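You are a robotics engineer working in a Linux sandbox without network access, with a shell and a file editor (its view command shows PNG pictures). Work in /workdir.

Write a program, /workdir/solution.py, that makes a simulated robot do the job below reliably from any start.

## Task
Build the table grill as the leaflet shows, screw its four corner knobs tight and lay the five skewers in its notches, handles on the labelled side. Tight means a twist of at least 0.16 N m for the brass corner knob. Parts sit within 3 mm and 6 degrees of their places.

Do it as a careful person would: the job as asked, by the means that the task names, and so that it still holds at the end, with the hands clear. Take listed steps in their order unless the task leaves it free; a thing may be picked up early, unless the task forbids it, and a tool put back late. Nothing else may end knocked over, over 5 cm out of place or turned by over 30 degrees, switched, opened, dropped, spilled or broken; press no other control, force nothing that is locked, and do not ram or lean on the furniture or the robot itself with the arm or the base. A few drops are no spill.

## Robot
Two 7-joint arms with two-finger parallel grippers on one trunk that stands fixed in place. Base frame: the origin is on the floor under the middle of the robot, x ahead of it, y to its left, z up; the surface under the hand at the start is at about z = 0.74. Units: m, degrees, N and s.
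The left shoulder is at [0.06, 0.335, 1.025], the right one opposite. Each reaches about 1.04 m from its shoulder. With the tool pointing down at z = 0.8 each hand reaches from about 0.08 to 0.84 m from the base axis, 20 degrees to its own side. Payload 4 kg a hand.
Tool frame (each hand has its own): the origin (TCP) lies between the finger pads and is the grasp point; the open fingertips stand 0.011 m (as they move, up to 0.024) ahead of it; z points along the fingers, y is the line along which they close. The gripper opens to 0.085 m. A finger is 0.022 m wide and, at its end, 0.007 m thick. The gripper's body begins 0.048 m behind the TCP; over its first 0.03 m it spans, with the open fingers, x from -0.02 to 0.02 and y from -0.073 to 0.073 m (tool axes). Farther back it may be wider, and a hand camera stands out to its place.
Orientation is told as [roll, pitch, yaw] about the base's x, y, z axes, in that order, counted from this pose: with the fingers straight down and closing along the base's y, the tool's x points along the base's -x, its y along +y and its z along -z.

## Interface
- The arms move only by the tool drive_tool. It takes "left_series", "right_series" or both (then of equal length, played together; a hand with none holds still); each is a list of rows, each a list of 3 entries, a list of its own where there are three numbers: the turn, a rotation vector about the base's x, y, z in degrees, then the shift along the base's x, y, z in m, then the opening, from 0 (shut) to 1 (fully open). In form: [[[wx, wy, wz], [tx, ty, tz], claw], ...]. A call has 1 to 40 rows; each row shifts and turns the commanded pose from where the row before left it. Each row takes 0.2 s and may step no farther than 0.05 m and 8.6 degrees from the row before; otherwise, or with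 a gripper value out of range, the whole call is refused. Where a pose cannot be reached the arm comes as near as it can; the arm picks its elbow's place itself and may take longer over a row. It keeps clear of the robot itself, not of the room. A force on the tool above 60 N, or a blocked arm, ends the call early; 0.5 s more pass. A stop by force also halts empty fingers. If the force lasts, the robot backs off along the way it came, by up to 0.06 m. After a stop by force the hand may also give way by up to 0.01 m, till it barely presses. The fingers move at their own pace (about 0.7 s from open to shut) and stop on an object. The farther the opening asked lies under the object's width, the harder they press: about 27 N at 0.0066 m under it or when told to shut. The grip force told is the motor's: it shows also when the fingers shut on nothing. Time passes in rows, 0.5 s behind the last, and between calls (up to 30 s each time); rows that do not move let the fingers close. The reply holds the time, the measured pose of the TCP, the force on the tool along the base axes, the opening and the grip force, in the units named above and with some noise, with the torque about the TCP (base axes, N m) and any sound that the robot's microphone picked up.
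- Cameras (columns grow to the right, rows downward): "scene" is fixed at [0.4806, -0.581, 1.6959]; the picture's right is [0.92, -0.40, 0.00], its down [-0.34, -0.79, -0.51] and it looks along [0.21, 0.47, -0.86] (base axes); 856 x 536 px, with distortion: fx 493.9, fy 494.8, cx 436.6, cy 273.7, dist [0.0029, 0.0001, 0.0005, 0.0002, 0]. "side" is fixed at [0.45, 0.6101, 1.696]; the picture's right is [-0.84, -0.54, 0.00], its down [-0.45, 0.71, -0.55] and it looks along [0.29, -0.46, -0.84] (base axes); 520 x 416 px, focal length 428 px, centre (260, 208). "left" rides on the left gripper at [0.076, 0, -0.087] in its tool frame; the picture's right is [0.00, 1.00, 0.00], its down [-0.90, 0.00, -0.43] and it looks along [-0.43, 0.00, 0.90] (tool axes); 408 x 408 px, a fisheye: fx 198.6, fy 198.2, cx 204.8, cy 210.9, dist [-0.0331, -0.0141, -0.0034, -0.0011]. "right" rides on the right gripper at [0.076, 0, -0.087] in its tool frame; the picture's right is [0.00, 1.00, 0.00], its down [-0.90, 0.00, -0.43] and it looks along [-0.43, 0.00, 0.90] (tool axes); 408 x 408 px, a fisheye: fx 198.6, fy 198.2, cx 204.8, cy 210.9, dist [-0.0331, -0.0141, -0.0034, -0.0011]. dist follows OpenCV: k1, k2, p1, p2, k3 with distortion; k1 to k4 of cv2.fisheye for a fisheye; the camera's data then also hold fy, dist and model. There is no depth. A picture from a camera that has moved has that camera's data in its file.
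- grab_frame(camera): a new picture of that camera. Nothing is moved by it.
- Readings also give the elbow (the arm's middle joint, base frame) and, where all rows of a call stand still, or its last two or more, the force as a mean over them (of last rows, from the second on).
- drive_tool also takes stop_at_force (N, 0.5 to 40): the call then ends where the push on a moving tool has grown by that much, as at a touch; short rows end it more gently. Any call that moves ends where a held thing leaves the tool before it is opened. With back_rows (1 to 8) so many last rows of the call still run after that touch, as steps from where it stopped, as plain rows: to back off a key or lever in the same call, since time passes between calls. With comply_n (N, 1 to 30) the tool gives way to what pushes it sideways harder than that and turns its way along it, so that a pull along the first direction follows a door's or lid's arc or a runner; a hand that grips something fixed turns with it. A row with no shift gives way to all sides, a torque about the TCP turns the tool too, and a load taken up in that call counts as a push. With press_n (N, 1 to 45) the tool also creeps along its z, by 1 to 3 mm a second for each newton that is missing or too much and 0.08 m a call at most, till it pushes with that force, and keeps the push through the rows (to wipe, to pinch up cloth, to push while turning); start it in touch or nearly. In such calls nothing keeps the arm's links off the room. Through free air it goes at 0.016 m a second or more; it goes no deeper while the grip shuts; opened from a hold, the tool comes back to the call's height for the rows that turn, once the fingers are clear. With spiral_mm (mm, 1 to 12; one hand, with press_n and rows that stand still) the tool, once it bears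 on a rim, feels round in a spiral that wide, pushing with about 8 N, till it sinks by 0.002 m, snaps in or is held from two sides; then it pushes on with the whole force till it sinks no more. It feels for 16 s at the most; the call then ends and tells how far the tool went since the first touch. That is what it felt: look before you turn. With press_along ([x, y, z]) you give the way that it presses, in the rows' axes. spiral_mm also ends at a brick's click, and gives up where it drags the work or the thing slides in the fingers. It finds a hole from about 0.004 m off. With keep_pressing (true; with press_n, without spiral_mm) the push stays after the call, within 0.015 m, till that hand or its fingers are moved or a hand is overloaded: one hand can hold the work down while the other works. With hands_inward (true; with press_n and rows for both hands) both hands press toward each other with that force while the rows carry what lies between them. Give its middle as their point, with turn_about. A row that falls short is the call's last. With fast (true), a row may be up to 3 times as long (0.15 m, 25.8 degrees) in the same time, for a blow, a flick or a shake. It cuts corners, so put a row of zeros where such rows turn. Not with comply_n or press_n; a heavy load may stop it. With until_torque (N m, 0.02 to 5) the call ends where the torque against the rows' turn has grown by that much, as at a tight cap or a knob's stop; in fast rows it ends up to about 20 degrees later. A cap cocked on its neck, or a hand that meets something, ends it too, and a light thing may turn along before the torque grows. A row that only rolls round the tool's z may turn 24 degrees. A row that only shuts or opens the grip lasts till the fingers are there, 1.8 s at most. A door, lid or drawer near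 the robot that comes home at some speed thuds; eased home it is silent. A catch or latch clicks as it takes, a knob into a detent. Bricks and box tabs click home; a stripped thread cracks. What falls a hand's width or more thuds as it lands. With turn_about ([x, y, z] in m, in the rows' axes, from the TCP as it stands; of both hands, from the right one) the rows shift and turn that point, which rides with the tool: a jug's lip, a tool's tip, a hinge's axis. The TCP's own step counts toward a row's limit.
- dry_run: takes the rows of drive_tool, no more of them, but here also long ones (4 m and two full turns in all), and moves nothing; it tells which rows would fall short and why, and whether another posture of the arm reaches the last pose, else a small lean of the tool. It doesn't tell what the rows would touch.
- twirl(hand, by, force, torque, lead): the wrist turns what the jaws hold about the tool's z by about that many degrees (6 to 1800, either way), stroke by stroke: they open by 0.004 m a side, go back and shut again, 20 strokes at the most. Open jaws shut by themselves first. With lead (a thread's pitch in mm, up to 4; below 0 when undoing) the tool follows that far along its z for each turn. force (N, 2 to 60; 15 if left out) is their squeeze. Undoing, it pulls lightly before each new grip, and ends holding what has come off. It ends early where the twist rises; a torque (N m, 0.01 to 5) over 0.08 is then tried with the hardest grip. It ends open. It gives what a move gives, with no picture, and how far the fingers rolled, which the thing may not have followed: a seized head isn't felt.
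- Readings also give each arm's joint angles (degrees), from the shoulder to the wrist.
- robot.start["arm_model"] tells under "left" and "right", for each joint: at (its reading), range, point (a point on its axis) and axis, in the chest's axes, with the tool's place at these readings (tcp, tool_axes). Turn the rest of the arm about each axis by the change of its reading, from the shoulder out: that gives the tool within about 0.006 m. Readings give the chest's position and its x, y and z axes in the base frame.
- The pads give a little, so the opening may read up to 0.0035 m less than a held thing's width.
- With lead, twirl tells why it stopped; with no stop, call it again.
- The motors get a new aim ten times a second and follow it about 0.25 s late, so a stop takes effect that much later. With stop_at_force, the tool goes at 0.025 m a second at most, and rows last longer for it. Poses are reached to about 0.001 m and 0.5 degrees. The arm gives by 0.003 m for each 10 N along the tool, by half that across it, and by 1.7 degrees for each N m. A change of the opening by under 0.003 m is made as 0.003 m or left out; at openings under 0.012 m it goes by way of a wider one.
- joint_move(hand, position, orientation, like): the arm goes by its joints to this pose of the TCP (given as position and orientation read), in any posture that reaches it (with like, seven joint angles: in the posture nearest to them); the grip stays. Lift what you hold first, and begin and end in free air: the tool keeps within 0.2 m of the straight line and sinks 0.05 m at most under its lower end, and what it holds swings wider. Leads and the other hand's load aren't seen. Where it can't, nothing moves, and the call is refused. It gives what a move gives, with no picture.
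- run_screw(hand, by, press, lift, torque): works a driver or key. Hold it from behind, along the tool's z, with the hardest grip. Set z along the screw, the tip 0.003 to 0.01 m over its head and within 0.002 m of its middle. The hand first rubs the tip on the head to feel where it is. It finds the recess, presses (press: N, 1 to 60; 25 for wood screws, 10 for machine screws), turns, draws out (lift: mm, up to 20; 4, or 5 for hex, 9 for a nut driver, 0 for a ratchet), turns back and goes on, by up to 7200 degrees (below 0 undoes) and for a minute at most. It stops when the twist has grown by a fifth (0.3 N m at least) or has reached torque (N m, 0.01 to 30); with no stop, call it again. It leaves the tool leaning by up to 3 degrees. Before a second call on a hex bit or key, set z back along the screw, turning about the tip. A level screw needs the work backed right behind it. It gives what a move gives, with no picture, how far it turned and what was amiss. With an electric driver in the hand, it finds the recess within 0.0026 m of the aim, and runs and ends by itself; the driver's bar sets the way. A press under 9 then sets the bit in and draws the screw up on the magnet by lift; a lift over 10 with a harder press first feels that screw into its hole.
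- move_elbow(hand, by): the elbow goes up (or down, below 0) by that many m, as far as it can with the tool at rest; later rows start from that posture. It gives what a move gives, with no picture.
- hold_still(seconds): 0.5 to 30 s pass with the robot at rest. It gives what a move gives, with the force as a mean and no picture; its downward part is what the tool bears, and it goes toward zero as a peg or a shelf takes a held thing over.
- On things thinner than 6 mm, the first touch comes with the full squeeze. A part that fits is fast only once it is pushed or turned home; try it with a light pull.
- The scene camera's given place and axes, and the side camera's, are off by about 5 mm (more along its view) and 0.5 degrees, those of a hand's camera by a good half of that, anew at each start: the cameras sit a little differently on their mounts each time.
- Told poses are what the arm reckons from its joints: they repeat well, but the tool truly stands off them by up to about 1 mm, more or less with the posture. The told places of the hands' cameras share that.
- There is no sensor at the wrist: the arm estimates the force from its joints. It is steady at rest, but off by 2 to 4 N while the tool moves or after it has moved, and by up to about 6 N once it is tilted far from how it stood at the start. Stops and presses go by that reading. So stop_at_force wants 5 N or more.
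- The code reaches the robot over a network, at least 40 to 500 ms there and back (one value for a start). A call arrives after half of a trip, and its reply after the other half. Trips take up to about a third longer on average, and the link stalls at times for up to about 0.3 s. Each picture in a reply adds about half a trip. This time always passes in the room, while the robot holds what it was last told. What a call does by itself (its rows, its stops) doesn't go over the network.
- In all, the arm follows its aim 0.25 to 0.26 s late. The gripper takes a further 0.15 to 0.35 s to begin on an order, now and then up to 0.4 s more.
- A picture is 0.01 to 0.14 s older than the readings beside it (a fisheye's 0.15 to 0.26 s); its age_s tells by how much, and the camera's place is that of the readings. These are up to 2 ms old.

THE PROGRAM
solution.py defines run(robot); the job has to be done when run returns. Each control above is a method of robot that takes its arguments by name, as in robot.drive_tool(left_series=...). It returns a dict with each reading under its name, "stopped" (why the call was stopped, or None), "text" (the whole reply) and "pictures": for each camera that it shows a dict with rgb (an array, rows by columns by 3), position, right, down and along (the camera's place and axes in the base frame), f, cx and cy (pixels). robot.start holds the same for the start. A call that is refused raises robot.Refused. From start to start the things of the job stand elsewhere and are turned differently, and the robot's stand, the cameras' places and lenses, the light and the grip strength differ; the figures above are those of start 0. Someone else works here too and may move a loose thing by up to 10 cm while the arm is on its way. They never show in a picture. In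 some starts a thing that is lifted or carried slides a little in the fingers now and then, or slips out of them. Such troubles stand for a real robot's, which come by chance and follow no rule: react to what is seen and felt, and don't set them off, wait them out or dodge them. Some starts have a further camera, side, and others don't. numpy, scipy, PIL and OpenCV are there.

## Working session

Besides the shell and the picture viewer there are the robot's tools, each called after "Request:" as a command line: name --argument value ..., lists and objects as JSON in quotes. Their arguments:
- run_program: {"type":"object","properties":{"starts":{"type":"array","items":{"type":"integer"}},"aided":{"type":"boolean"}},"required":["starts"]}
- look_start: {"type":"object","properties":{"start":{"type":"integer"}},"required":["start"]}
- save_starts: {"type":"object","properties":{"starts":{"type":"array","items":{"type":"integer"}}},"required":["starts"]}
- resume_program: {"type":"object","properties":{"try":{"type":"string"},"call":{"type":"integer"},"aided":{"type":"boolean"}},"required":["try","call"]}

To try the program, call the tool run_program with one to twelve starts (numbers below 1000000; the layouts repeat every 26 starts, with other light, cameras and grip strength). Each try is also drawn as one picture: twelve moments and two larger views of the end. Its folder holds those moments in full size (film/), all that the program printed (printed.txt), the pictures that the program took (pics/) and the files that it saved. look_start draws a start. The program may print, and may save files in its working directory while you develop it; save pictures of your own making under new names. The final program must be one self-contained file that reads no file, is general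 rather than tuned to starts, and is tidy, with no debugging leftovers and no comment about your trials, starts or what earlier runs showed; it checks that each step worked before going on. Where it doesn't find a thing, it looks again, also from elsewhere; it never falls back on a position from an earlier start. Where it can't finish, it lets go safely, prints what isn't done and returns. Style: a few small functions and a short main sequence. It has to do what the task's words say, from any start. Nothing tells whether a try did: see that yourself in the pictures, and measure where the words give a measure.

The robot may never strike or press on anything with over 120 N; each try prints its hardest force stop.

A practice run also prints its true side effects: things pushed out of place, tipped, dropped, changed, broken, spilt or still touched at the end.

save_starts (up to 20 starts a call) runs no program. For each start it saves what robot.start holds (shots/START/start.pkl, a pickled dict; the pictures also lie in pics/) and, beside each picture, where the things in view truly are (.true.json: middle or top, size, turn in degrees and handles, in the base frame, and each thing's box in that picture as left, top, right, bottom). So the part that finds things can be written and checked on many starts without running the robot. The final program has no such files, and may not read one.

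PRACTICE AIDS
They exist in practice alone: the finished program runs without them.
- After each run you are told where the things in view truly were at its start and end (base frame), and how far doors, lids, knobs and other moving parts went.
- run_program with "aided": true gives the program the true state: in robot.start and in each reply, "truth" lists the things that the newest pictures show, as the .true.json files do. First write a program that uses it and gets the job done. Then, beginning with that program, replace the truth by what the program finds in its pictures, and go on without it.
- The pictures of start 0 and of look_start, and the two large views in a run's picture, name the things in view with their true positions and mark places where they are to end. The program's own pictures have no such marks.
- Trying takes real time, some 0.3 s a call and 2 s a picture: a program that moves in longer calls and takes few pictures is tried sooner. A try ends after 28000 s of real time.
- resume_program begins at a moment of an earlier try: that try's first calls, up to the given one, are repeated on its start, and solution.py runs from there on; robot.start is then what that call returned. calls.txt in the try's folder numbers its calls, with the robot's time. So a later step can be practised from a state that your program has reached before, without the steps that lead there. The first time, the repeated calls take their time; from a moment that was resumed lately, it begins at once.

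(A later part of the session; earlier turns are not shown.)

Request:
run_program --starts '[1,2,7,14,18,24]' --aided true

```text
start 1: the program ran to its end; ended at 1389 s after 851 calls; force stops 0; side effects: none; picture: runs/021_start1/film.png
truly, at the start (base frame, m): notched grill wall middle [0.67, 0.195, 0.778], turned 0.0 degrees; grill end wall middle [0.541, 0.065, 0.778], turned -90.0 degrees; cast charcoal grate middle [0.591, 0.38, 0.754], turned -10.0 degrees; notched grill wall middle [0.67, 0.247, 0.778], turned 0.0 degrees; grill end wall middle [0.525, -0.186, 0.747], turned 86.0 degrees; cast charcoal grate middle [0.751, 0.37, 0.754], turned -163.0 degrees; dark-handled skewer middle [0.7, -0.227, 0.76], turned -90.0 degrees; dark-handled skewer middle [0.7, -0.271, 0.76], turned -90.0 degrees; dark-handled skewer middle [0.7, -0.315, 0.76], turned -90.0 degrees; dark-handled skewer middle [0.7, -0.359, 0.76], turned -90.0 degrees; dark-handled skewer middle [0.763, -0.48, 0.745], turned 128.0 degrees; brass corner knob middle [0.586, -0.106, 0.752], turned -139.0 degrees; brass corner knob middle [0.581, -0.166, 0.752], turned -54.0 degrees; brass corner knob middle [0.515, -0.343, 0.752], turned 164.0 degrees; brass corner knob middle [0.565, -0.49, 0.752], turned 97.0 degrees; table grill pan middle [0.705, -0.015, 0.801], turned -90.0 degrees
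truly, at the end (base frame, m): notched grill wall middle [0.77, -0.016, 0.815], turned 90.0 degrees; grill end wall middle [0.706, -0.159, 0.815], turned 0.0 degrees; cast charcoal grate middle [0.705, 0.045, 0.788], turned 90.0 degrees; notched grill wall middle [0.64, -0.016, 0.815], turned -90.0 degrees; grill end wall middle [0.705, 0.128, 0.815], turned 180.0 degrees; cast charcoal grate middle [0.705, -0.077, 0.788], turned -90.0 degrees; dark-handled skewer middle [0.7, -0.227, 0.76], turned -90.0 degrees; dark-handled skewer middle [0.7, -0.271, 0.76], turned -90.0 degrees; dark-handled skewer middle [0.7, -0.315, 0.76], turned -90.0 degrees; dark-handled skewer middle [0.7, -0.359, 0.76], turned -90.0 degrees; dark-handled skewer middle [0.763, -0.48, 0.745], turned 128.0 degrees; brass corner knob middle [0.613, -0.042, 0.752], turned -26.0 degrees; brass corner knob middle [0.77, 0.114, 0.862], turned -25.0 degrees; brass corner knob middle [0.515, -0.343, 0.752], turned 164.0 degrees; brass corner knob middle [0.565, -0.49, 0.752], turned 97.0 degrees; table grill pan middle [0.705, -0.016, 0.801], turned -90.0 degrees
928 s: the knob is not in the hand
952 s: the fingers missed the knob
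964 s: the knob is not where it was
979 s: the knob is not where it was
1071 s: the knob is not where it was
1169 s: the knob is not where it was
1185 s: the knob is not where it was
1276 s: the knob is not where it was
1293 s: the knob is not where it was
1389 s: the knob is not where it was
Not done: the knob and all that comes after it.

start 2: the program ran to its end; ended at 2210 s after 1161 calls; force stops 0; side effects: none; picture: runs/021_start2/film.png
truly, at the start (base frame, m): notched grill wall middle [0.67, 0.145, 0.778], turned 0.0 degrees; grill end wall middle [0.541, 0.015, 0.778], turned -90.0 degrees; cast charcoal grate middle [0.6, 0.364, 0.754], turned 173.0 degrees; notched grill wall middle [0.67, 0.197, 0.778], turned 0.0 degrees; grill end wall middle [0.541, -0.145, 0.778], turned -90.0 degrees; cast charcoal grate middle [0.761, 0.347, 0.754], turned -106.0 degrees; dark-handled skewer middle [0.749, -0.244, 0.745], turned -6.0 degrees; dark-handled skewer middle [0.491, -0.149, 0.745], turned 6.0 degrees; dark-handled skewer middle [0.7, -0.365, 0.76], turned -90.0 degrees; dark-handled skewer middle [0.7, -0.409, 0.76], turned -90.0 degrees; dark-handled skewer middle [0.719, -0.454, 0.76], turned 95.0 degrees; brass corner knob middle [0.597, 0.013, 0.752], turned 146.0 degrees; brass corner knob middle [0.713, -0.575, 0.752], turned -4.0 degrees; brass corner knob middle [0.542, -0.269, 0.752], turned 176.0 degrees; brass corner knob middle [0.561, -0.527, 0.752], turned -172.0 degrees; table grill pan middle [0.705, -0.065, 0.801], turned -90.0 degrees
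truly, at the end (base frame, m): notched grill wall middle [0.77, -0.065, 0.815], turned 90.0 degrees; grill end wall middle [0.706, 0.078, 0.815], turned -180.0 degrees; cast charcoal grate middle [0.706, -0.006, 0.788], turned -90.0 degrees; notched grill wall middle [0.64, -0.066, 0.815], turned -90.0 degrees; grill end wall middle [0.706, -0.21, 0.815], turned 0.0 degrees; cast charcoal grate middle [0.705, -0.127, 0.788], turned -90.0 degrees; dark-handled skewer middle [0.749, -0.244, 0.745], turned -6.0 degrees; dark-handled skewer middle [0.684, -0.066, 0.842], turned -90.0 degrees; dark-handled skewer middle [0.684, 0.022, 0.842], turned -90.0 degrees; dark-handled skewer middle [0.684, -0.022, 0.842], turned -90.0 degrees; dark-handled skewer middle [0.684, -0.109, 0.842], turned -90.0 degrees; brass corner knob middle [0.77, 0.064, 0.862], turned 113.0 degrees; brass corner knob middle [0.641, -0.196, 0.862], turned 136.0 degrees; brass corner knob middle [0.771, -0.196, 0.862], turned 61.0 degrees; brass corner knob middle [0.64, 0.064, 0.862], turned 147.0 degrees; table grill pan middle [0.706, -0.066, 0.801], turned -90.0 degrees
130 s: the fingers missed the grate
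190 s: the grate is not where it was
425 s: the long wall is not where it was
2210 s: no way to move the skewer
2210 s: no way to move the skewer
2210 s: no way to move the skewer
2210 s: no way to move the skewer
2210 s: no way to move the skewer
2210 s: no way to move the skewer
2210 s: no way to move the skewer
2210 s: no way to move the skewer
2210 s: no way to move the skewer
2210 s: no way to move the skewer
Not done: the skewer and all that comes after it.

start 7: the program ran to its end; ended at 590 s after 289 calls; force stops 0; side effects: none; picture: runs/021_start7/film.png
truly, at the start (base frame, m): notched grill wall middle [0.72, 0.195, 0.778], turned 0.0 degrees; grill end wall middle [0.61, 0.108, 0.761], turned 82.0 degrees; cast charcoal grate middle [0.607, 0.421, 0.754], turned -153.0 degrees; notched grill wall middle [0.72, 0.247, 0.778], turned 0.0 degrees; grill end wall middle [0.61, -0.134, 0.751], turned 88.0 degrees; cast charcoal grate middle [0.83, 0.354, 0.754], turned 45.0 degrees; dark-handled skewer middle [0.75, -0.227, 0.76], turned -90.0 degrees; dark-handled skewer middle [0.75, -0.271, 0.76], turned -90.0 degrees; dark-handled skewer middle [0.75, -0.315, 0.76], turned -90.0 degrees; dark-handled skewer middle [0.75, -0.359, 0.76], turned -90.0 degrees; dark-handled skewer middle [0.75, -0.403, 0.76], turned -90.0 degrees; brass corner knob middle [0.836, -0.538, 0.752], turned -64.0 degrees; brass corner knob middle [0.605, -0.459, 0.752], turned -110.0 degrees; brass corner knob middle [0.679, -0.459, 0.752], turned -40.0 degrees; brass corner knob middle [0.581, -0.289, 0.752], turned -123.0 degrees; table grill pan middle [0.755, -0.015, 0.801], turned -90.0 degrees
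truly, at the end (base frame, m): notched grill wall middle [0.82, -0.011, 0.815], turned -88.0 degrees; grill end wall middle [0.76, -0.158, 0.815], turned 2.0 degrees; cast charcoal grate middle [0.754, 0.046, 0.788], turned 92.0 degrees; notched grill wall middle [0.689, -0.016, 0.815], turned -88.0 degrees; grill end wall middle [0.61, -0.134, 0.751], turned 88.0 degrees; cast charcoal grate middle [0.757, -0.075, 0.788], turned 92.0 degrees; dark-handled skewer middle [0.75, -0.227, 0.76], turned -90.0 degrees; dark-handled skewer middle [0.75, -0.271, 0.76], turned -90.0 degrees; dark-handled skewer middle [0.75, -0.315, 0.76], turned -90.0 degrees; dark-handled skewer middle [0.75, -0.359, 0.76], turned -90.0 degrees; dark-handled skewer middle [0.75, -0.403, 0.76], turned -90.0 degrees; brass corner knob middle [0.836, -0.538, 0.752], turned -64.0 degrees; brass corner knob middle [0.605, -0.459, 0.752], turned -110.0 degrees; brass corner knob middle [0.679, -0.459, 0.752], turned -40.0 degrees; brass corner knob middle [0.581, -0.289, 0.752], turned -123.0 degrees; table grill pan middle [0.755, -0.014, 0.801], turned -88.0 degrees
562 s: no way to move the end wall
562 s: no way to move the end wall
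562 s: no way to move the end wall
576 s: no way to move the end wall
576 s: no way to move the end wall
590 s: no way to move the end wall
590 s: no way to move the end wall
590 s: no way to move the end wall
590 s: no way to move the end wall
590 s: no way to move the end wall
Not done: the end wall and all that comes after it.

start 14: the program ran to its end; ended at 2470 s after 1468 calls; force stops 0; side effects: none; picture: runs/021_start14/film.png
truly, at the start (base frame, m): notched grill wall middle [0.67, 0.345, 0.778], turned 0.0 degrees; grill end wall middle [0.561, 0.2, 0.761], turned -81.0 degrees; cast charcoal grate middle [0.674, 0.611, 0.754], turned -115.0 degrees; notched grill wall middle [0.67, 0.397, 0.778], turned 0.0 degrees; grill end wall middle [0.556, 0.062, 0.761], turned -86.0 degrees; cast charcoal grate middle [0.925, 0.508, 0.754], turned 98.0 degrees; dark-handled skewer middle [0.7, -0.077, 0.76], turned -90.0 degrees; dark-handled skewer middle [0.7, -0.121, 0.76], turned -90.0 degrees; dark-handled skewer middle [0.7, -0.165, 0.76], turned -90.0 degrees; dark-handled skewer middle [0.7, -0.209, 0.76], turned -90.0 degrees; dark-handled skewer middle [0.7, -0.253, 0.76], turned -90.0 degrees; brass corner knob middle [0.516, 0.035, 0.752], turned 0.0 degrees; brass corner knob middle [0.633, -0.339, 0.752], turned -91.0 degrees; brass corner knob middle [0.643, -0.041, 0.752], turned -175.0 degrees; brass corner knob middle [0.807, -0.344, 0.752], turned 136.0 degrees; table grill pan middle [0.705, 0.135, 0.801], turned -90.0 degrees
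truly, at the end (base frame, m): notched grill wall middle [0.77, 0.134, 0.815], turned -90.0 degrees; grill end wall middle [0.706, 0.278, 0.815], turned 180.0 degrees; cast charcoal grate middle [0.706, 0.074, 0.788], turned -90.0 degrees; notched grill wall middle [0.641, 0.135, 0.815], turned -90.0 degrees; grill end wall middle [0.706, -0.009, 0.815], turned 0.0 degrees; cast charcoal grate middle [0.707, 0.195, 0.788], turned 90.0 degrees; dark-handled skewer middle [0.7, -0.077, 0.76], turned -90.0 degrees; dark-handled skewer middle [0.7, -0.121, 0.76], turned -90.0 degrees; dark-handled skewer middle [0.7, -0.165, 0.76], turned -90.0 degrees; dark-handled skewer middle [0.7, -0.209, 0.76], turned -90.0 degrees; dark-handled skewer middle [0.7, -0.253, 0.76], turned -90.0 degrees; brass corner knob middle [0.772, 0.264, 0.862], turned -10.0 degrees; brass corner knob middle [0.666, 0.282, 0.752], turned 114.0 degrees; brass corner knob middle [0.77, 0.004, 0.862], turned 115.0 degrees; brass corner knob middle [0.642, 0.265, 0.862], turned -96.0 degrees
105 s: the grate is not where it was
190 s: joint_move was refused: it found no way there; nothing moved
420 s: the long wall is not where it was
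1554 s: the knob is not where it was
2105 s: the knob is not where it was
2120 s: the knob is not where it was
2137 s: the knob is not where it was
2293 s: the knob is not where it was
2309 s: the knob is not where it was
2470 s: the knob is not where it was
Not done: the knob and all that comes after it.

start 18: the program ran to its end; ended at 389 s after 204 calls; force stops 0; side effects: none; picture: runs/021_start18/film.png
truly, at the start (base frame, m): notched grill wall middle [0.67, 0.195, 0.778], turned 0.0 degrees; grill end wall middle [0.506, 0.113, 0.747], turned -91.0 degrees; cast charcoal grate middle [0.617, 0.429, 0.754], turned 48.0 degrees; notched grill wall middle [0.67, 0.247, 0.778], turned 0.0 degrees; grill end wall middle [0.557, -0.165, 0.751], turned 83.0 degrees; cast charcoal grate middle [0.91, 0.294, 0.754], turned -38.0 degrees; dark-handled skewer middle [0.826, 0.05, 0.745], turned -170.0 degrees; dark-handled skewer middle [0.7, -0.271, 0.76], turned -90.0 degrees; dark-handled skewer middle [0.633, -0.468, 0.745], turned 87.0 degrees; dark-handled skewer middle [0.7, -0.359, 0.76], turned -90.0 degrees; dark-handled skewer middle [0.7, -0.403, 0.76], turned -90.0 degrees; brass corner knob middle [0.596, -0.136, 0.752], turned -127.0 degrees; brass corner knob middle [0.578, -0.021, 0.752], turned 54.0 degrees; brass corner knob middle [0.515, -0.346, 0.752], turned -160.0 degrees; brass corner knob middle [0.545, -0.261, 0.752], turned 159.0 degrees; table grill pan middle [0.705, -0.015, 0.801], turned -90.0 degrees
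truly, at the end (base frame, m): notched grill wall middle [0.77, -0.016, 0.815], turned 90.0 degrees; grill end wall middle [0.506, 0.113, 0.747], turned -91.0 degrees; cast charcoal grate middle [0.705, -0.077, 0.788], turned -90.0 degrees; notched grill wall middle [0.64, -0.016, 0.815], turned -90.0 degrees; grill end wall middle [0.557, -0.165, 0.751], turned 83.0 degrees; cast charcoal grate middle [0.705, 0.045, 0.788], turned -90.0 degrees; dark-handled skewer middle [0.826, 0.05, 0.745], turned -170.0 degrees; dark-handled skewer middle [0.7, -0.271, 0.76], turned -90.0 degrees; dark-handled skewer middle [0.633, -0.468, 0.745], turned 87.0 degrees; dark-handled skewer middle [0.7, -0.359, 0.76], turned -90.0 degrees; dark-handled skewer middle [0.7, -0.403, 0.76], turned -90.0 degrees; brass corner knob middle [0.596, -0.136, 0.752], turned -127.0 degrees; brass corner knob middle [0.578, -0.021, 0.752], turned 54.0 degrees; brass corner knob middle [0.515, -0.346, 0.752], turned -160.0 degrees; brass corner knob middle [0.545, -0.261, 0.752], turned 159.0 degrees; table grill pan middle [0.705, -0.015, 0.801], turned -90.0 degrees
373 s: the long wall is not where it was
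388 s: no way to move the long wall
388 s: no way to move the long wall
388 s: no way to move the long wall
388 s: no way to move the long wall
388 s: no way to move the long wall
388 s: no way to move the long wall
388 s: no way to move the long wall
388 s: no way to move the long wall
388 s: no way to move the long wall
Not done: the long wall and all that comes after it.

start 24: the program ran to its end; ended at 197 s after 109 calls; force stops 0; side effects: none; picture: runs/021_start24/film.png
truly, at the start (base frame, m): notched grill wall middle [0.72, 0.195, 0.778], turned 0.0 degrees; grill end wall middle [0.537, 0.042, 0.747], turned -104.0 degrees; cast charcoal grate middle [0.648, 0.372, 0.754], turned -74.0 degrees; notched grill wall middle [0.72, 0.247, 0.778], turned 0.0 degrees; grill end wall middle [0.654, -0.037, 0.747], turned 93.0 degrees; cast charcoal grate middle [0.837, 0.346, 0.754], turned -175.0 degrees; dark-handled skewer middle [0.75, -0.227, 0.76], turned -90.0 degrees; dark-handled skewer middle [0.701, -0.176, 0.745], turned -88.0 degrees; dark-handled skewer middle [0.75, -0.315, 0.76], turned -90.0 degrees; dark-handled skewer middle [0.75, -0.359, 0.76], turned -90.0 degrees; dark-handled skewer middle [0.749, -0.501, 0.745], turned -51.0 degrees; brass corner knob middle [0.58, -0.27, 0.752], turned -95.0 degrees; brass corner knob middle [0.548, -0.075, 0.752], turned 55.0 degrees; brass corner knob middle [0.589, -0.374, 0.752], turned 135.0 degrees; brass corner knob middle [0.59, -0.427, 0.752], turned -136.0 degrees; table grill pan middle [0.755, -0.015, 0.801], turned -90.0 degrees
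truly, at the end (base frame, m): notched grill wall middle [0.72, 0.195, 0.778], turned 0.0 degrees; grill end wall middle [0.537, 0.042, 0.747], turned -104.0 degrees; cast charcoal grate middle [0.756, -0.077, 0.788], turned -90.0 degrees; notched grill wall middle [0.72, 0.247, 0.778], turned 0.0 degrees; grill end wall middle [0.654, -0.037, 0.747], turned 93.0 degrees; cast charcoal grate middle [0.755, 0.046, 0.788], turned 90.0 degrees; dark-handled skewer middle [0.75, -0.227, 0.76], turned -90.0 degrees; dark-handled skewer middle [0.701, -0.176, 0.745], turned -88.0 degrees; dark-handled skewer middle [0.75, -0.315, 0.76], turned -90.0 degrees; dark-handled skewer middle [0.75, -0.359, 0.76], turned -90.0 degrees; dark-handled skewer middle [0.749, -0.501, 0.745], turned -51.0 degrees; brass corner knob middle [0.58, -0.27, 0.752], turned -95.0 degrees; brass corner knob middle [0.548, -0.075, 0.752], turned 55.0 degrees; brass corner knob middle [0.589, -0.374, 0.752], turned 135.0 degrees; brass corner knob middle [0.59, -0.427, 0.752], turned -136.0 degrees; table grill pan middle [0.755, -0.015, 0.801], turned -90.0 degrees
197 s: no way to move the long wall
197 s: no way to move the long wall
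197 s: no way to move the long wall
197 s: no way to move the long wall
197 s: no way to move the long wall
197 s: no way to move the long wall
197 s: no way to move the long wall
197 s: no way to move the long wall
197 s: no way to move the long wall
197 s: no way to move the long wall
Not done: the long wall and all that comes after it.
```

```bash
cd /workdir; grep -v travel runs/021_start1/log.txt | cut -c1-230 | awk '$1>700' | grep -v "^.*knob \[[-0-9. ]*\]$" | head -120
```

```text
 702 c 68 p104   stroke 1621 False 0.0233 [0.23, 0.11, -0.02] [-5.2, 9.2, 3.3] 
 709 c 68 p104   stroke 1711 False 0.0233 [0.29, -0.1, 0.06] [-7.0, 9.2, -2.1] 
 717 c 68 p104   stroke 1801 False 0.0233 [0.38, 0.04, -0.05] [-5.2, 8.1, 1.7] 
 725 c 68 p104   stroke 1891 False 0.0233 [0.11, -0.19, 0.05] [-6.4, 8.9, -0.4] [(0.865, 158.0, 0)]
 732 c 68 p104   stroke 1929 True 0.0233 [0.24, -0.21, 0.17] [-1.5, -0.6, 0.0] [(0.865, -178.0, 0)]
 741 c 68 p104   twirl None 40.0 [(0.865, 139.0, 0)]
 754 c 68 p104   stroke 2019 False 0.0235 [-0.16, -0.35, 0.06] [-1.7, 2.8, -2.1] [(0.865, 47.0, 0)]
 763 c 68 p104   stroke 2109 False 0.0235 [-0.17, -0.08, 0.06] [3.9, 2.8, 0.4] [(0.864, -43.0, 0)]
 772 c 68 p104   stroke 2199 False 0.0233 [-0.15, -0.11, 0.1] [-2.9, 3.9, -0.2] [(0.864, -137.0, 0)]
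 781 c 68 p104   stroke 2289 False 0.0233 [0.17, -0.02, 0.1] [-2.8, 3.0, 0.4] [(0.864, 131.0, 0)]
 789 c 68 p104   stroke 2379 False 0.0233 [0.11, -0.15, 0.13] [-1.4, 4.1, 0.3] [(0.864, 40.0, 0)]
 801 c 68 p104   twirl None 40.0 [(0.863, 3.0, 0)]
 814 c 68 p104   stroke 2469 False 0.0233 [-0.18, -0.19, 0.05] [3.8, 2.5, -0.3] [(0.863, -82.0, 0)]
 824 c 68 p104   twirl None 40.0 [(0.863, -123.0, 0)]
 837 c 69 p104   stroke 2559 False 0.0240 [-0.28, -0.12, 0.01] [1.6, 2.0, 0.3] [(0.863, 147.0, 0)]
 847 c 69 p104   twirl None 40.0 [(0.863, 107.0, 0)]
 860 c 69 p104   stroke 2649 False 0.0235 [-0.2, 0.05, 0.04] [0.0, 3.5, 2.3] [(0.862, 16.0, 0)]
 870 c 69 p104   twirl None 40.0 [(0.862, -14.0, 0)]
 881 c 69 p104   stroke 2656 True 0.0233 [-0.07, 0.01, -0.01] [-0.8, -0.5, 1.0] [(0.862, -25.0, 0)]
 898 c 69 p104   twirl the twist at the wrist rose to the torque asked for 15.0 [(0.862, -25.0, 0)]
 904 c 69 p104 plan knob right 2.4 True [ 586. -105.  750.] lean 10 slant 0
 915 c 70 p106   refined 0.65 0.67 0.46 knob [ 587. -106.  749.] err [ 0.8  0.3 -2.8] yaw 0.0 tilt 0.0/0.0
 915 c 70 p106 plan knob right 2.8 True [ 587. -106.  749.] lean 10 slant 0
 919 c 70 p107   refined 0.73 0.70 0.50 knob [ 587. -106.  749.] err [ 0.7  0.3 -2.5] yaw 0.0 tilt 0.0/0.0
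 926 c 71 p107   gap 0.0235 short [ 1.   0.3 -0.1  0.1  0.   0.1]
 928 c 71 p107 !! 928 s: the knob is not in the hand
 938 c 71 p110   found knob [619. -43. 752.] err [1.  1.1 0.4] yaw 0.0 tilt 0.0/90.0
 938 c 72 p110 plan knob right 1.8 True [619. -43. 752.] lean 16 slant 0
 943 c 73 p112   refined 0.75 0.70 0.33 knob [618. -42. 753.] err [-0.1  1.8  0.5] yaw 0.0 tilt 0.0/90.0
 943 c 73 p112 plan knob right 1.6 True [618. -42. 753.] lean 16 slant 0
 945 c 73 p113   refined 0.57 0.65 0.33 knob [618. -44. 752.] err [ 0.3 -0.1 -0.5] yaw 0.0 tilt 0.0/90.0
 952 c 73 p113   gap 0.0281 short [-0.2 -0.   0.1 -0.1  0.1  0. ]
 952 c 73 p113 !! 952 s: the fingers missed the knob
 954 c 74 p113 plan knob right 1.7 True [618. -44. 752.] lean 16 slant 0
 960 c 74 p115   refined 0.46 0.55 0.33 knob [613. -42. 749.] err [ 0.2 -0.1 -3. ] yaw 0.0 tilt 0.0/90.0
 960 c 75 p115 plan knob right 1.8 True [613. -42. 749.] lean 10 slant 0
 964 c 75 p116 gone knob -0.45 0.21 0.35
 964 c 75 p116 !! 964 s: the knob is not where it was
 971 c 76 p119   found knob [613. -41. 750.] err [ 0.2  0.7 -1.9] yaw 0.0 tilt 0.0/90.0
 971 c 77 p119 plan knob right 1.5 True [613. -41. 750.] lean 10 slant 0
 977 c 78 p121   refined 0.68 0.64 0.33 knob [614. -42. 749.] err [ 1.   0.2 -3.1] yaw 0.0 tilt 0.0/90.0
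 977 c 78 p121 plan knob right 1.9 True [614. -42. 749.] lean 10 slant 0
 979 c 78 p122 gone knob -0.59 0.24 0.33
 979 c 78 p122 !! 979 s: the knob is not where it was
 993 c 80 p126   elbow left [0.379, 0.2661, 1.2921]
1058 c 84 p147   found knob [614. -40. 752.] err [1.5 1.8 0.5] yaw 0.0 tilt 0.0/90.0
1058 c 85 p147 plan knob right 1.2 True [614. -40. 752.] lean 10 slant 0
1068 c 85 p149   refined 0.49 0.54 0.33 knob [613. -43. 749.] err [-0.2 -1.  -2.8] yaw 0.0 tilt 0.0/90.0
1068 c 85 p149 plan knob right 1.7 True [613. -43. 749.] lean 10 slant 0
1071 c 86 p150 gone knob -0.51 0.20 0.40
1071 c 86 p150 !! 1071 s: the knob is not where it was
1121 c 89 p164   elbow left [0.3241, 0.6121, 1.192]
1142 c 90 p170   elbow right [0.3241, -0.614, 1.1891]
1157 c 92 p175   found knob [614. -40. 753.] err [1.2 1.8 1.3] yaw 0.0 tilt 0.0/90.0
1157 c 92 p175 plan knob right 1.1 True [614. -40. 753.] lean 10 slant 0
1165 c 93 p177   refined 0.69 0.71 0.30 knob [614. -40. 753.] err [0.8 2.1 0.7] yaw 0.0 tilt 0.0/90.0
1165 c 93 p177 plan knob right 1.1 True [614. -40. 753.] lean 10 slant 0
1169 c 94 p178 gone knob -0.39 0.37 0.30
1169 c 94 p178 !! 1169 s: the knob is not where it was
1175 c 95 p181   found knob [615. -41. 753.] err [1.9 1.  0.8] yaw 0.0 tilt 0.0/90.0
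1175 c 95 p181 plan knob right 1.2 True [615. -41. 753.] lean 10 slant 0
1181 c 96 p183   refined 0.62 0.69 0.35 knob [613. -40. 751.] err [ 0.2  2.1 -1.3] yaw 0.0 tilt 0.0/90.0
1181 c 96 p183 plan knob right 1.4 True [613. -40. 751.] lean 10 slant 0
1185 c 96 p184 gone knob -0.41 0.34 0.34
1185 c 96 p184 !! 1185 s: the knob is not where it was
1264 c102 p209   found knob [614. -41. 753.] err [0.9 1.2 0.9] yaw 0.0 tilt 0.0/90.0
1264 c102 p209 plan knob right 1.1 True [614. -41. 753.] lean 10 slant 0
1272 c102 p211   refined 0.64 0.69 0.33 knob [613. -41. 751.] err [-0.1  0.6 -0.8] yaw 0.0 tilt 0.0/90.0
1272 c103 p211 plan knob right 1.3 True [613. -41. 751.] lean 10 slant 0
1276 c103 p212 gone knob -0.38 0.36 0.31
1276 c103 p212 !! 1276 s: the knob is not where it was
1282 c104 p215   found knob [614. -41. 750.] err [ 0.8  0.9 -2.2] yaw 0.0 tilt 0.0/90.0
1282 c105 p215 plan knob right 1.6 True [614. -41. 750.] lean 10 slant 0
1290 c105 p217   refined 0.42 0.50 0.36 knob [613. -43. 750.] err [-0.2 -1.2 -2.5] yaw 0.0 tilt 0.0/90.0
1290 c106 p217 plan knob right 1.6 True [613. -43. 750.] lean 10 slant 0
1293 c106 p218 gone knob -0.40 0.21 0.36
1293 c106 p218 !! 1293 s: the knob is not where it was
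1339 c109 p232   elbow left [0.3219, 0.6171, 1.1871]
1346 c109 p233   elbow left [0.4, 0.1889, 1.2279]
1363 c109 p238   elbow right [0.3262, -0.614, 1.1849]
1377 c111 p243   found knob [614. -40. 753.] err [0.9 1.8 0.9] yaw 0.0 tilt 0.0/90.0
1377 c112 p243 plan knob right 1.1 True [614. -40. 753.] lean 10 slant 0
1385 c112 p245   refined 0.49 0.54 0.31 knob [613. -42. 749.] err [-0.1 -0.  -2.5] yaw 0.0 tilt 0.0/90.0
1385 c112 p245 plan knob right 1.6 True [613. -42. 749.] lean 10 slant 0
1389 c113 p246 gone knob -0.39 0.23 0.33
1389 c113 p246 !! 1389 s: the knob is not where it was
1389 c113 p246 !! Not done: the knob and all that comes after it.
```

View /workdir/runs/021_start2/film.png

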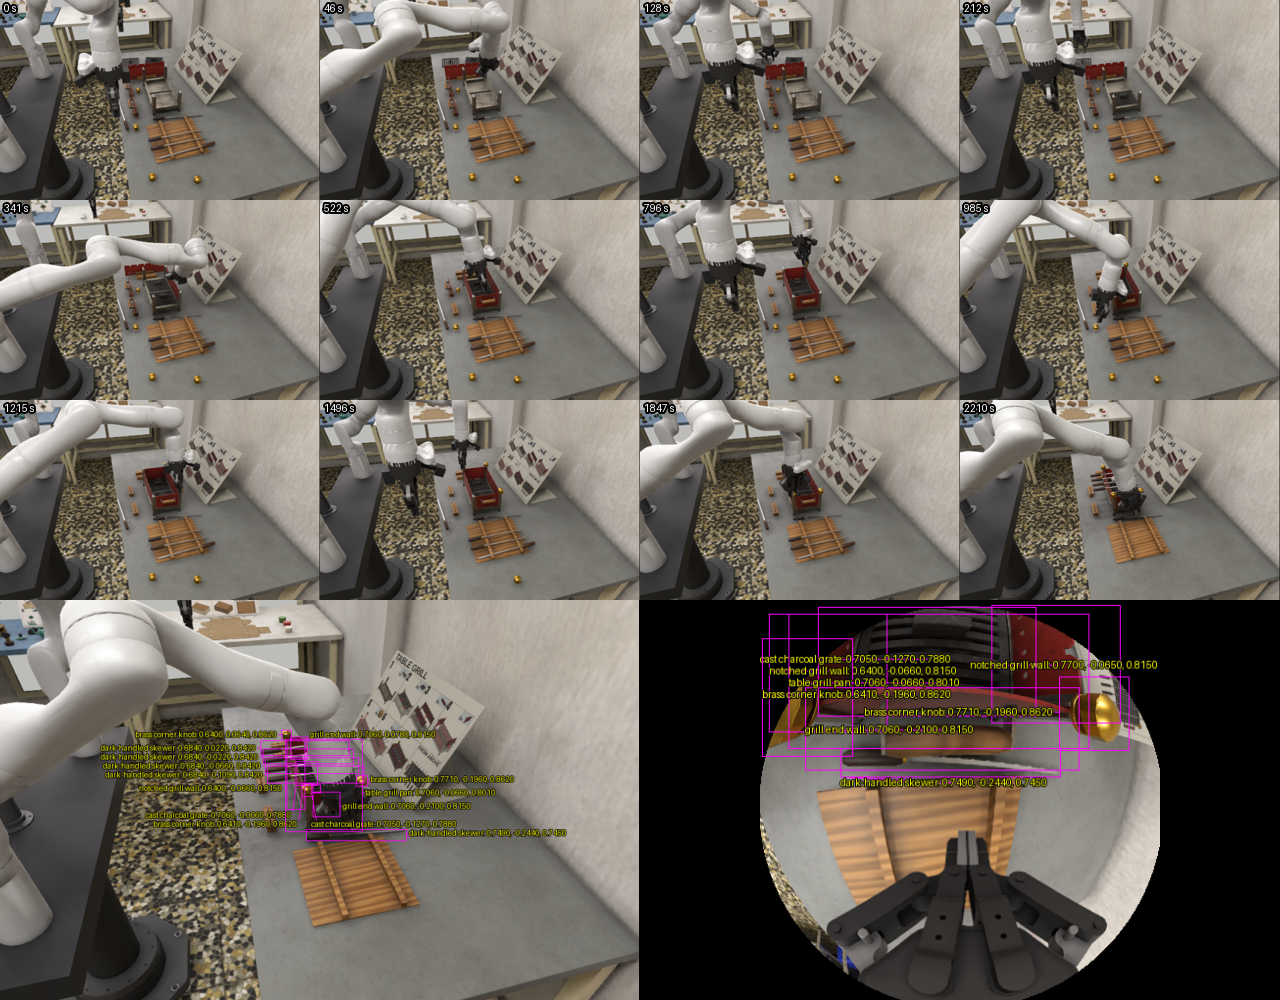

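```bash
cd /workdir && for s in 18 24; do echo == $s; grep -v travel runs/021_start$s/log.txt | cut -c1-200 | grep -v "^.*[a-z] \[[-0-9. ]*\]$" | awk '$1>60' | uniq -f3 | tail -48; done
```

```text
== 18
 202 c 41 p32     pan 0.69 pan [704. -15. 801.] err [-1.  -0.3 -0. ] yaw -0.1 tilt 0.0/0.0
 202 c 41 p32   slid [-0.3 -0.8 -0.4  0.3  0.1  0.3] 0.40 0.59
 202 c 41 p32   held grate [704.  34. 807.] err [-0.6  0.  -0.9] yaw -0.1 tilt 0.0/0.0
 202 c 41 p32   line up 0.02 [-0.4 -0.3 -0.4  0.  -0.  -0. ]
 218 c 42 p34     pan 0.61 pan [704. -15. 801.] err [-1.3 -0.4 -0. ] yaw -0.2 tilt 0.0/0.0
 218 c 42 p34   refined 0.37 0.46 0.60 grate [704.  46. 788.] err [-0.8  0.6 -0.5] yaw -0.4 tilt 0.2/0.0
 218 c 42 p34 misfit grate 0.10
 218 c 42 p34 plan long wall right 4.3 True [670. 195. 778.] lean 44 slant 0
 229 c 43 p36   refined 0.40 0.43 0.69 long wall [669. 194. 778.] err [-0.7 -1.2 -0.2] yaw -0.0 tilt 0.1/0.0
 229 c 43 p36 plan long wall right 4.3 True [669. 194. 778.] lean 44 slant 0
 234 c 44 p37   refined 0.73 0.49 0.75 long wall [669. 194. 778.] err [-0.8 -1.3 -0.2] yaw -0.1 tilt 0.3/0.0
 257 c 45 p39     pan 0.61 pan [703. -16. 801.] err [-1.6 -0.7 -0. ] yaw -0.0 tilt 0.0/0.0
 257 c 45 p39   slid [-0.9 -0.5 -0.4  0.1 -0.2  0. ] 0.60 0.81
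 257 c 45 p39   held long wall [769. -15. 911.] err [-0.6  0.1 -0.5] yaw -0.2 tilt 0.1/0.0
 257 c 45 p39   line up 0.097 [ 0.8 -1.1 -0.5 -0.1 -0.  -0.1]
 266 c 45 p41     pan 0.60 pan [703. -16. 801.] err [-1.7 -0.7 -0. ] yaw -0.1 tilt 0.0/0.0
 266 c 46 p41   slid [-0.4 -0.5 -0.3  0.   0.3 -0.1] 0.60 0.82
 266 c 46 p41   held long wall [769. -16. 890.] err [-0.8  0.7 -0.5] yaw -0.2 tilt 0.4/1.0
 266 c 46 p41   line up 0.075 [-0.7 -1.   0.5 -0.2  0.3 -0.2]
 276 c 46 p43     pan 0.61 pan [703. -16. 801.] err [-1.7 -0.8 -0. ] yaw -0.1 tilt 0.0/0.0
 276 c 46 p43   slid [ 0.8 -0.5  0.3  0.2 -0.1  0. ] 0.56 0.81
 276 c 46 p43   held long wall [768. -16. 882.] err [-0.5 -0.3 -1.1] yaw 0.1 tilt 0.4/0.0
 276 c 46 p43   feet [67.  66.7] [-0.3 -0.3  0.9 -0.4 -0.1  0.2] [-1.0, 2.1, -1.4]
 294 c 47 p46     pan 0.65 pan [704. -16. 801.] err [-0.9 -1.  -0. ] yaw -0.1 tilt 0.0/0.0
 294 c 48 p46   refined 0.40 0.39 0.83 long wall [769. -17. 815.] err [-0.8 -0.6  0.4] yaw -0.2 tilt 0.2/0.0
 294 c 48 p46 misfit long wall 0.17
 294 c 48 p46 plan long wall left 0.4 True [670. 246. 776.] lean 11 slant 0
 308 c 49 p48   refined 0.53 0.48 0.70 long wall [670. 246. 779.] err [-0.3 -0.8  0.7] yaw -0.0 tilt 0.1/0.0
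 308 c 49 p48 plan long wall left 0.4 True [670. 246. 779.] lean 11 slant 0
 313 c 50 p49   refined 0.68 0.54 0.74 long wall [670. 246. 779.] err [-0.4 -0.9  1. ] yaw -0.0 tilt 0.5/0.0
 336 c 50 p51     pan 0.60 pan [703. -16. 801.] err [-1.5 -0.5 -0. ] yaw 0.0 tilt 0.0/0.0
 336 c 50 p51   slid [ 0.4 -0.7 -1.6  0.3  0.1 -0.2] 0.62 0.85
 336 c 50 p51   held long wall [638. -16. 911.] err [-1.2 -0.6 -0.5] yaw -0.1 tilt 0.2/0.0
 336 c 50 p51   line up 0.097 [-0.1 -0.7 -1.5 -0.2  0.1 -0.2]
 344 c 51 p53     pan 0.65 pan [703. -15. 801.] err [-1.7 -0.4 -0. ] yaw 0.1 tilt 0.0/0.0
 344 c 51 p53   slid [ 0.2 -0.7 -0.   0.4 -0.  -0.1] 0.61 0.86
 344 c 51 p53   held long wall [638. -15. 889.] err [-0.7 -0.2 -0.8] yaw -0.6 tilt 0.3/0.0
 344 c 51 p53   line up 0.075 [-0.3 -0.2 -0.8 -0.3  0.2  0.3]
 355 c 51 p55     pan 0.63 pan [704. -15. 801.] err [-1.5 -0.4  0. ] yaw 0.1 tilt 0.0/0.0
 355 c 52 p55   slid [-0.1 -0.6 -0.2  0.4  0.  -0.2] 0.58 0.77
 355 c 52 p55   held long wall [639. -15. 882.] err [-1.5 -0.4 -0.4] yaw 0.1 tilt 0.2/1.0
 355 c 52 p55   feet [67.  66.2] [ 0.1  0.1  0.6  0.2 -0.2  0. ] [0.3, 0.9, -1.9]
 373 c 52 p58     pan 0.57 pan [704. -16. 801.] err [-1.4 -0.9 -0. ] yaw -0.3 tilt 0.0/0.0
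 373 c 53 p58 gone long wall 0.01 0.32 0.67
 373 c 53 p58 !! 373 s: the long wall is not where it was
 388 c 55 p61   found long wall [803. -33. 765.] err [ 33.2 -16.7 -50.3] yaw 0.4 tilt 50.4/0.0
 388 c 56 p61 !! 388 s: no way to move the long wall
 388 c 68 p61 !! Not done: the long wall and all that comes after it.
== 24
  71 c 31 p20   found skewer [ 748. -219.  751.] err [-2.1  7.9 -9.2] yaw 4.9 tilt 5.3/0.0
  71 c 31 p20 plan grate left 2.9 True [644. 369. 764.] lean 20 slant 0
 103 c 32 p22   refined 0.39 0.39 0.34 grate [651. 382. 762.] err [ 2.5 10.   8.2] yaw 0.3 tilt 4.7/0.0
 103 c 32 p22 plan grate left 3.9 True [651. 381. 754.] lean 40 slant 0
 109 c 33 p23   refined 0.66 0.56 0.41 grate [648. 373. 754.] err [-0.1  1.4 -0.4] yaw 0.0 tilt 1.2/0.0
 128 c 33 p24     pan 0.62 pan [755. -15. 801.] err [-0.4  0.1 -0. ] yaw -0.1 tilt 0.0/0.0
 128 c 34 p24   slid [ 0.1 -0.5 -1.6 -0.1  0.2 -0.3] 0.44 0.63
 128 c 34 p24   held grate [754. -65. 807.] err [ 0.2  1.1 -0.3] yaw 0.4 tilt 0.4/1.0
 128 c 34 p24   line up 0.02 [ 0.4  0.9 -0.8 -0.4  0.  -0.5]
 131 c 34 p25     pan 0.62 pan [755. -14. 801.] err [-0.2  0.6 -0. ] yaw -0.0 tilt 0.0/0.0
 131 c 34 p25   slid [ 0.2 -0.5  0.1 -0.1  0.  -0.3] 0.42 0.68
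 131 c 34 p25   held grate [754. -63. 807.] err [-0.6  1.  -0.9] yaw -0.3 tilt 0.1/1.0
 131 c 34 p25   line up 0.02 [ 0.4 -0.4 -0.4 -0.1  0.1 -0.3]
 147 c 34 p27     pan 0.54 pan [754. -15. 801.] err [-1.1 -0.1 -0. ] yaw -0.1 tilt 0.0/0.0
 147 c 35 p27   refined 0.55 0.33 0.64 grate [755. -77. 788.] err [-1.1 -0.2 -0.4] yaw -0.1 tilt 0.3/0.0
 147 c 35 p27 misfit grate 0.46
 147 c 35 p27 plan grate left 2.9 True [831. 347. 750.] lean 20 slant 0
 155 c 36 p29   refined 0.59 0.53 0.47 grate [836. 347. 753.] err [-1.1  0.5 -1.2] yaw -0.4 tilt 0.4/0.0
 155 c 36 p29 plan grate left 2.9 True [836. 347. 745.] lean 20 slant 0
 159 c 37 p30   refined 0.52 0.53 0.47 grate [836. 346. 753.] err [-1.1  0.1 -1.1] yaw -0.4 tilt 0.5/0.0
 180 c 38 p31     pan 0.70 pan [755. -15. 801.] err [-0.5  0.4 -0. ] yaw 0.0 tilt 0.0/0.0
 180 c 38 p31   slid [ 0.1 -0.4  1.2  0.   0.1 -0. ] 0.40 0.51
 180 c 38 p31   held grate [753.  35. 809.] err [-0.7  0.6 -0.4] yaw -0.0 tilt 0.3/0.0
 180 c 38 p31   line up 0.02 [ 1.2 -0.3  1.1 -0.3 -0.  -0.1]
 197 c 39 p33     pan 0.57 pan [754. -15. 801.] err [-0.6 -0.4 -0. ] yaw -0.2 tilt 0.0/0.0
 197 c 40 p33   refined 0.24 0.19 0.58 grate [754.  46. 788.] err [-0.9 -0.3  0.3] yaw 0.6 tilt 1.5/0.0
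 197 c 40 p33 misfit grate 0.40
 197 c 40 p33 slide (np.float64(0.0), np.float64(0.0), np.float64(0.0), np.float64(0.0), np.float64(0.0), np.float64(-20.0)) inf
 197 c 41 p33 !! 197 s: no way to move the long wall
 197 c 42 p33 slide (np.float64(0.0), np.float64(0.0), np.float64(0.0), np.float64(0.0), np.float64(0.0), np.float64(-20.0)) inf
 197 c 43 p33 !! 197 s: no way to move the long wall
 197 c 43 p33 slide (np.float64(0.0), np.float64(0.0), np.float64(0.0), np.float64(0.0), np.float64(0.0), np.float64(-20.0)) inf
 197 c 45 p33 !! 197 s: no way to move the long wall
 197 c 45 p33 slide (np.float64(0.0), np.float64(0.0), np.float64(0.0), np.float64(0.0), np.float64(0.0), np.float64(-20.0)) inf
 197 c 46 p33 !! 197 s: no way to move the long wall
 197 c 46 p33 slide (np.float64(0.0), np.float64(0.0), np.float64(0.0), np.float64(0.0), np.float64(0.0), np.float64(-20.0)) inf
 197 c 47 p33 !! 197 s: no way to move the long wall
 197 c 47 p33 slide (np.float64(0.0), np.float64(0.0), np.float64(0.0), np.float64(0.0), np.float64(0.0), np.float64(-20.0)) inf
 197 c 47 p33 !! 197 s: no way to move the long wall
 197 c 48 p33 slide (np.float64(0.0), np.float64(0.0), np.float64(0.0), np.float64(0.0), np.float64(0.0), np.float64(-20.0)) inf
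 197 c 48 p33 !! 197 s: no way to move the long wall
 197 c 49 p33 slide (np.float64(0.0), np.float64(0.0), np.float64(0.0), np.float64(0.0), np.float64(0.0), np.float64(-20.0)) inf
 197 c 49 p33 !! 197 s: no way to move the long wall
 197 c 49 p33 slide (np.float64(0.0), np.float64(0.0), np.float64(0.0), np.float64(0.0), np.float64(0.0), np.float64(-20.0)) inf
 197 c 50 p33 !! 197 s: no way to move the long wall
 197 c 50 p33 slide (np.float64(0.0), np.float64(0.0), np.float64(0.0), np.float64(0.0), np.float64(0.0), np.float64(-20.0)) inf
 197 c 51 p33 !! 197 s: no way to move the long wall
 197 c 51 p33 !! Not done: the long wall and all that comes after it.
```

```bash
cd /workdir && grep -v travel runs/021_start14/log.txt | cut -c1-330 | grep -v "^.*[a-z] \[[-0-9. ]*\]$" | grep -E -B3 -A4 "!!|stuck" | head -120
```

```text
 101 c 30 p22   refined 0.05 0.28 0.48 grate [673. 611. 753.] err [-1.   0.2 -1. ] yaw -0.1 tilt 0.7/0.0
 101 c 30 p22 plan grate left 0.4 True [673. 611. 745.] lean 10 slant 0
 105 c 31 p23 gone grate 0.07 0.22 0.35
 105 c 31 p23 !! 105 s: the grate is not where it was
 114 c 31 p25   elbow left [0.3629, 0.087, 1.1861]
 119 c 32 p26   found grate [659. 554. 753.] err [-0.7 -0.3 -0.7] yaw -0.2 tilt 0.2/0.0
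 119 c 32 p26 plan grate left 0.4 True [659. 554. 745.] lean 10 slant 0
 127 c 33 p28   refined 0.58 0.57 0.72 grate [659. 554. 754.] err [-0.6  0.2 -0.4] yaw -0.1 tilt 0.1/0.0
--
 175 c 37 p34   refined 0.72 0.76 0.59 grate [924. 509. 755.] err [-0.9  0.7  1. ] yaw 0.0 tilt 0.3/0.0
 175 c 37 p34 plan grate left 6.3 True [924. 509. 747.] lean 30 slant 0
 177 c 38 p35   refined 0.72 0.76 0.52 grate [924. 509. 755.] err [-0.7  1.2  1. ] yaw 0.1 tilt 0.5/0.0
 190 c 38 p35 stuck left stopped in row 5 (left hand): the arm was blocked; the commanded pose is now the measured one [0.8704, 0.4965, 0.7861] [1.8, 21.0, -171.4] [-17.9, 77.8, -30.6, 23.6, 29.2, 60.7, -1.9] [0.3, 0.4, -4.2] time: 189.7 left_position: [0.8704, 0.4965, 0.7861] left_orientation: [1.8, 21.0, -171.4] left_force: [0
 190 c 38 p35 !! 190 s: joint_move was refused: it found no way there; nothing moved
 199 c 38 p35 plan grate left 0.4 True [713. 546. 745.] lean 0 slant 0
 204 c 39 p37   refined 0.55 0.66 0.62 grate [713. 544. 753.] err [-0.5  0.  -0.6] yaw -0.3 tilt 0.3/0.0
 204 c 39 p37 plan grate left 0.4 True [713. 544. 745.] lean 0 slant 0
 209 c 40 p38   refined 0.57 0.63 0.59 grate [713. 544. 754.] err [-0.6  0.3 -0.4] yaw -0.2 tilt 0.3/0.0
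--
 402 c 55 p69   feet [66.4 65.4] [ 0.2  0.  -0.1  0.4 -0.2 -0.1] [0.2, -0.4, -3.0]
 420 c 56 p72     pan 0.60 pan [704. 135. 801.] err [-0.7  0.4 -0. ] yaw -0.0 tilt 0.0/0.0
 420 c 57 p72 gone long wall 0.04 0.46 0.78
 420 c 57 p72 !! 420 s: the long wall is not where it was
 429 c 59 p75   found long wall [639. 134. 815.] err [-1.  -1.1 -0.3] yaw 0.1 tilt 0.4/0.0
 429 c 59 p75 plan long wall left 0.1 True [639. 134. 815.] lean 0 slant 0
 438 c 60 p77     pan 0.69 pan [705. 135. 801.] err [-0.4  0.2 -0. ] yaw -0.0 tilt 0.0/0.0
 438 c 60 p77   refined 0.16 0.45 0.81 long wall [640. 134. 822.] err [-0.3 -1.2  7.4] yaw 0.2 tilt 1.3/0.0
--
1544 c106 p164   knob height -0.003449554973729896
1554 c106 p167     pan 0.41 pan [705. 135. 801.] err [-0.8 -0.  -0. ] yaw -0.2 tilt 0.0/0.0
1554 c107 p167 gone knob -0.70 -0.71 0.03
1554 c107 p167 !! 1554 s: the knob is not where it was
1633 c112 p192 plan knob right 2.2 True [ 807. -344.  749.] lean 32 slant 0
1642 c114 p194   refined 0.64 0.68 0.55 knob [ 807. -345.  749.] err [-0.4 -1.  -2.6] yaw 0.0 tilt 0.0/0.0
1642 c114 p194 plan knob right 1.9 True [ 807. -345.  749.] lean 32 slant 0
1646 c114 p195   refined 0.81 0.73 0.62 knob [ 807. -345.  750.] err [-0.3 -0.8 -2.5] yaw 0.0 tilt 0.0/0.0
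--
2095 c128 p240   found knob [471. 674. 877.] err [-169.8  409.3    8.8] yaw 0.0 tilt 0.0/0.0
2095 c128 p240 plan knob left 0.2 True [471. 674. 877.] lean 5 slant 0
2105 c129 p242 gone knob -0.00 -0.31 0.04
2105 c129 p242 !! 2105 s: the knob is not where it was
2113 c129 p245   found knob [508. 810. 753.] err [-158.2  528.2    1.5] yaw 0.0 tilt 0.0/180.0
2113 c130 p245 plan knob left 0.2 True [508. 810. 753.] lean 5 slant 0
2120 c130 p247 gone knob 0.02 -0.03 0.10
2120 c130 p247 !! 2120 s: the knob is not where it was
2129 c131 p250   found knob [385. 764. 800.] err [-281.2  481.8   47.6] yaw 0.0 tilt 0.0/180.0
2129 c131 p250 plan knob left 0.3 True [385. 764. 800.] lean 5 slant 0
2137 c132 p252 gone knob -0.22 0.02 0.08
2137 c132 p252 !! 2137 s: the knob is not where it was
2157 c133 p259 stuck left None [0.5389, 0.2904, 0.9567] [-12.7, 21.4, 113.4] [-38.6, 88.3, -130.7, 109.0, -90.4, -107.7, 175.3] [0.4, 0.0, -1.3] time: 2156.9 left_position: [0.5389, 0.2904, 0.9567] left_orientation: [-12.7, 21.4, 113.4] left_force: [0.4, 0.0, -1.3] left_ft_torque: [-0.02, 0.08, -0.11] left_finger_gap: 0.0 left_g
2185 c133 p264   elbow right [0.189, -0.645, 1.2732]
2282 c142 p290   found knob [470. 677. 871.] err [-171.6  411.8    8.5] yaw 0.0 tilt 0.0/0.0
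2282 c142 p290 plan knob left 0.2 True [470. 677. 871.] lean 5 slant 0
2293 c143 p292 gone knob 0.04 -0.16 0.12
2293 c143 p292 !! 2293 s: the knob is not where it was
2302 c144 p295   found knob [385. 816. 775.] err [-280.9  534.1   22.8] yaw 0.0 tilt 0.0/180.0
2302 c144 p295 plan knob left 0.3 True [385. 816. 775.] lean 5 slant 0
2309 c145 p297 gone knob 0.10 0.10 0.07
2309 c145 p297 !! 2309 s: the knob is not where it was
2317 c145 p299   elbow left [0.425, 0.2359, 1.212]
2337 c146 p304 stuck left None [0.5378, 0.291, 0.9572] [-12.9, 21.4, 113.0] [-35.3, 91.5, -135.8, 109.2, -87.9, -114.0, 175.4] [0.7, 1.3, -1.7] time: 2336.7 left_position: [0.5378, 0.291, 0.9572] left_orientation: [-12.9, 21.4, 113.0] left_force: [0.7, 1.3, -1.7] left_ft_torque: [-0.01, 0.25, -0.13] left_finger_gap: 0.0 left_gri
2396 c148 p317   elbow right [0.3251, -0.6112, 1.1911]
2441 c151 p329   elbow left [0.189, 0.641, 1.2778]
2460 c153 p335   found knob [468. 678. 876.] err [-173.5  413.    13.5] yaw 0.0 tilt 0.0/0.0
2460 c154 p335 plan knob left 0.2 True [468. 678. 876.] lean 5 slant 0
2470 c154 p337 gone knob -0.72 -0.49 0.06
2470 c154 p337 !! 2470 s: the knob is not where it was
2470 c154 p337 !! Not done: the knob and all that comes after it.
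```

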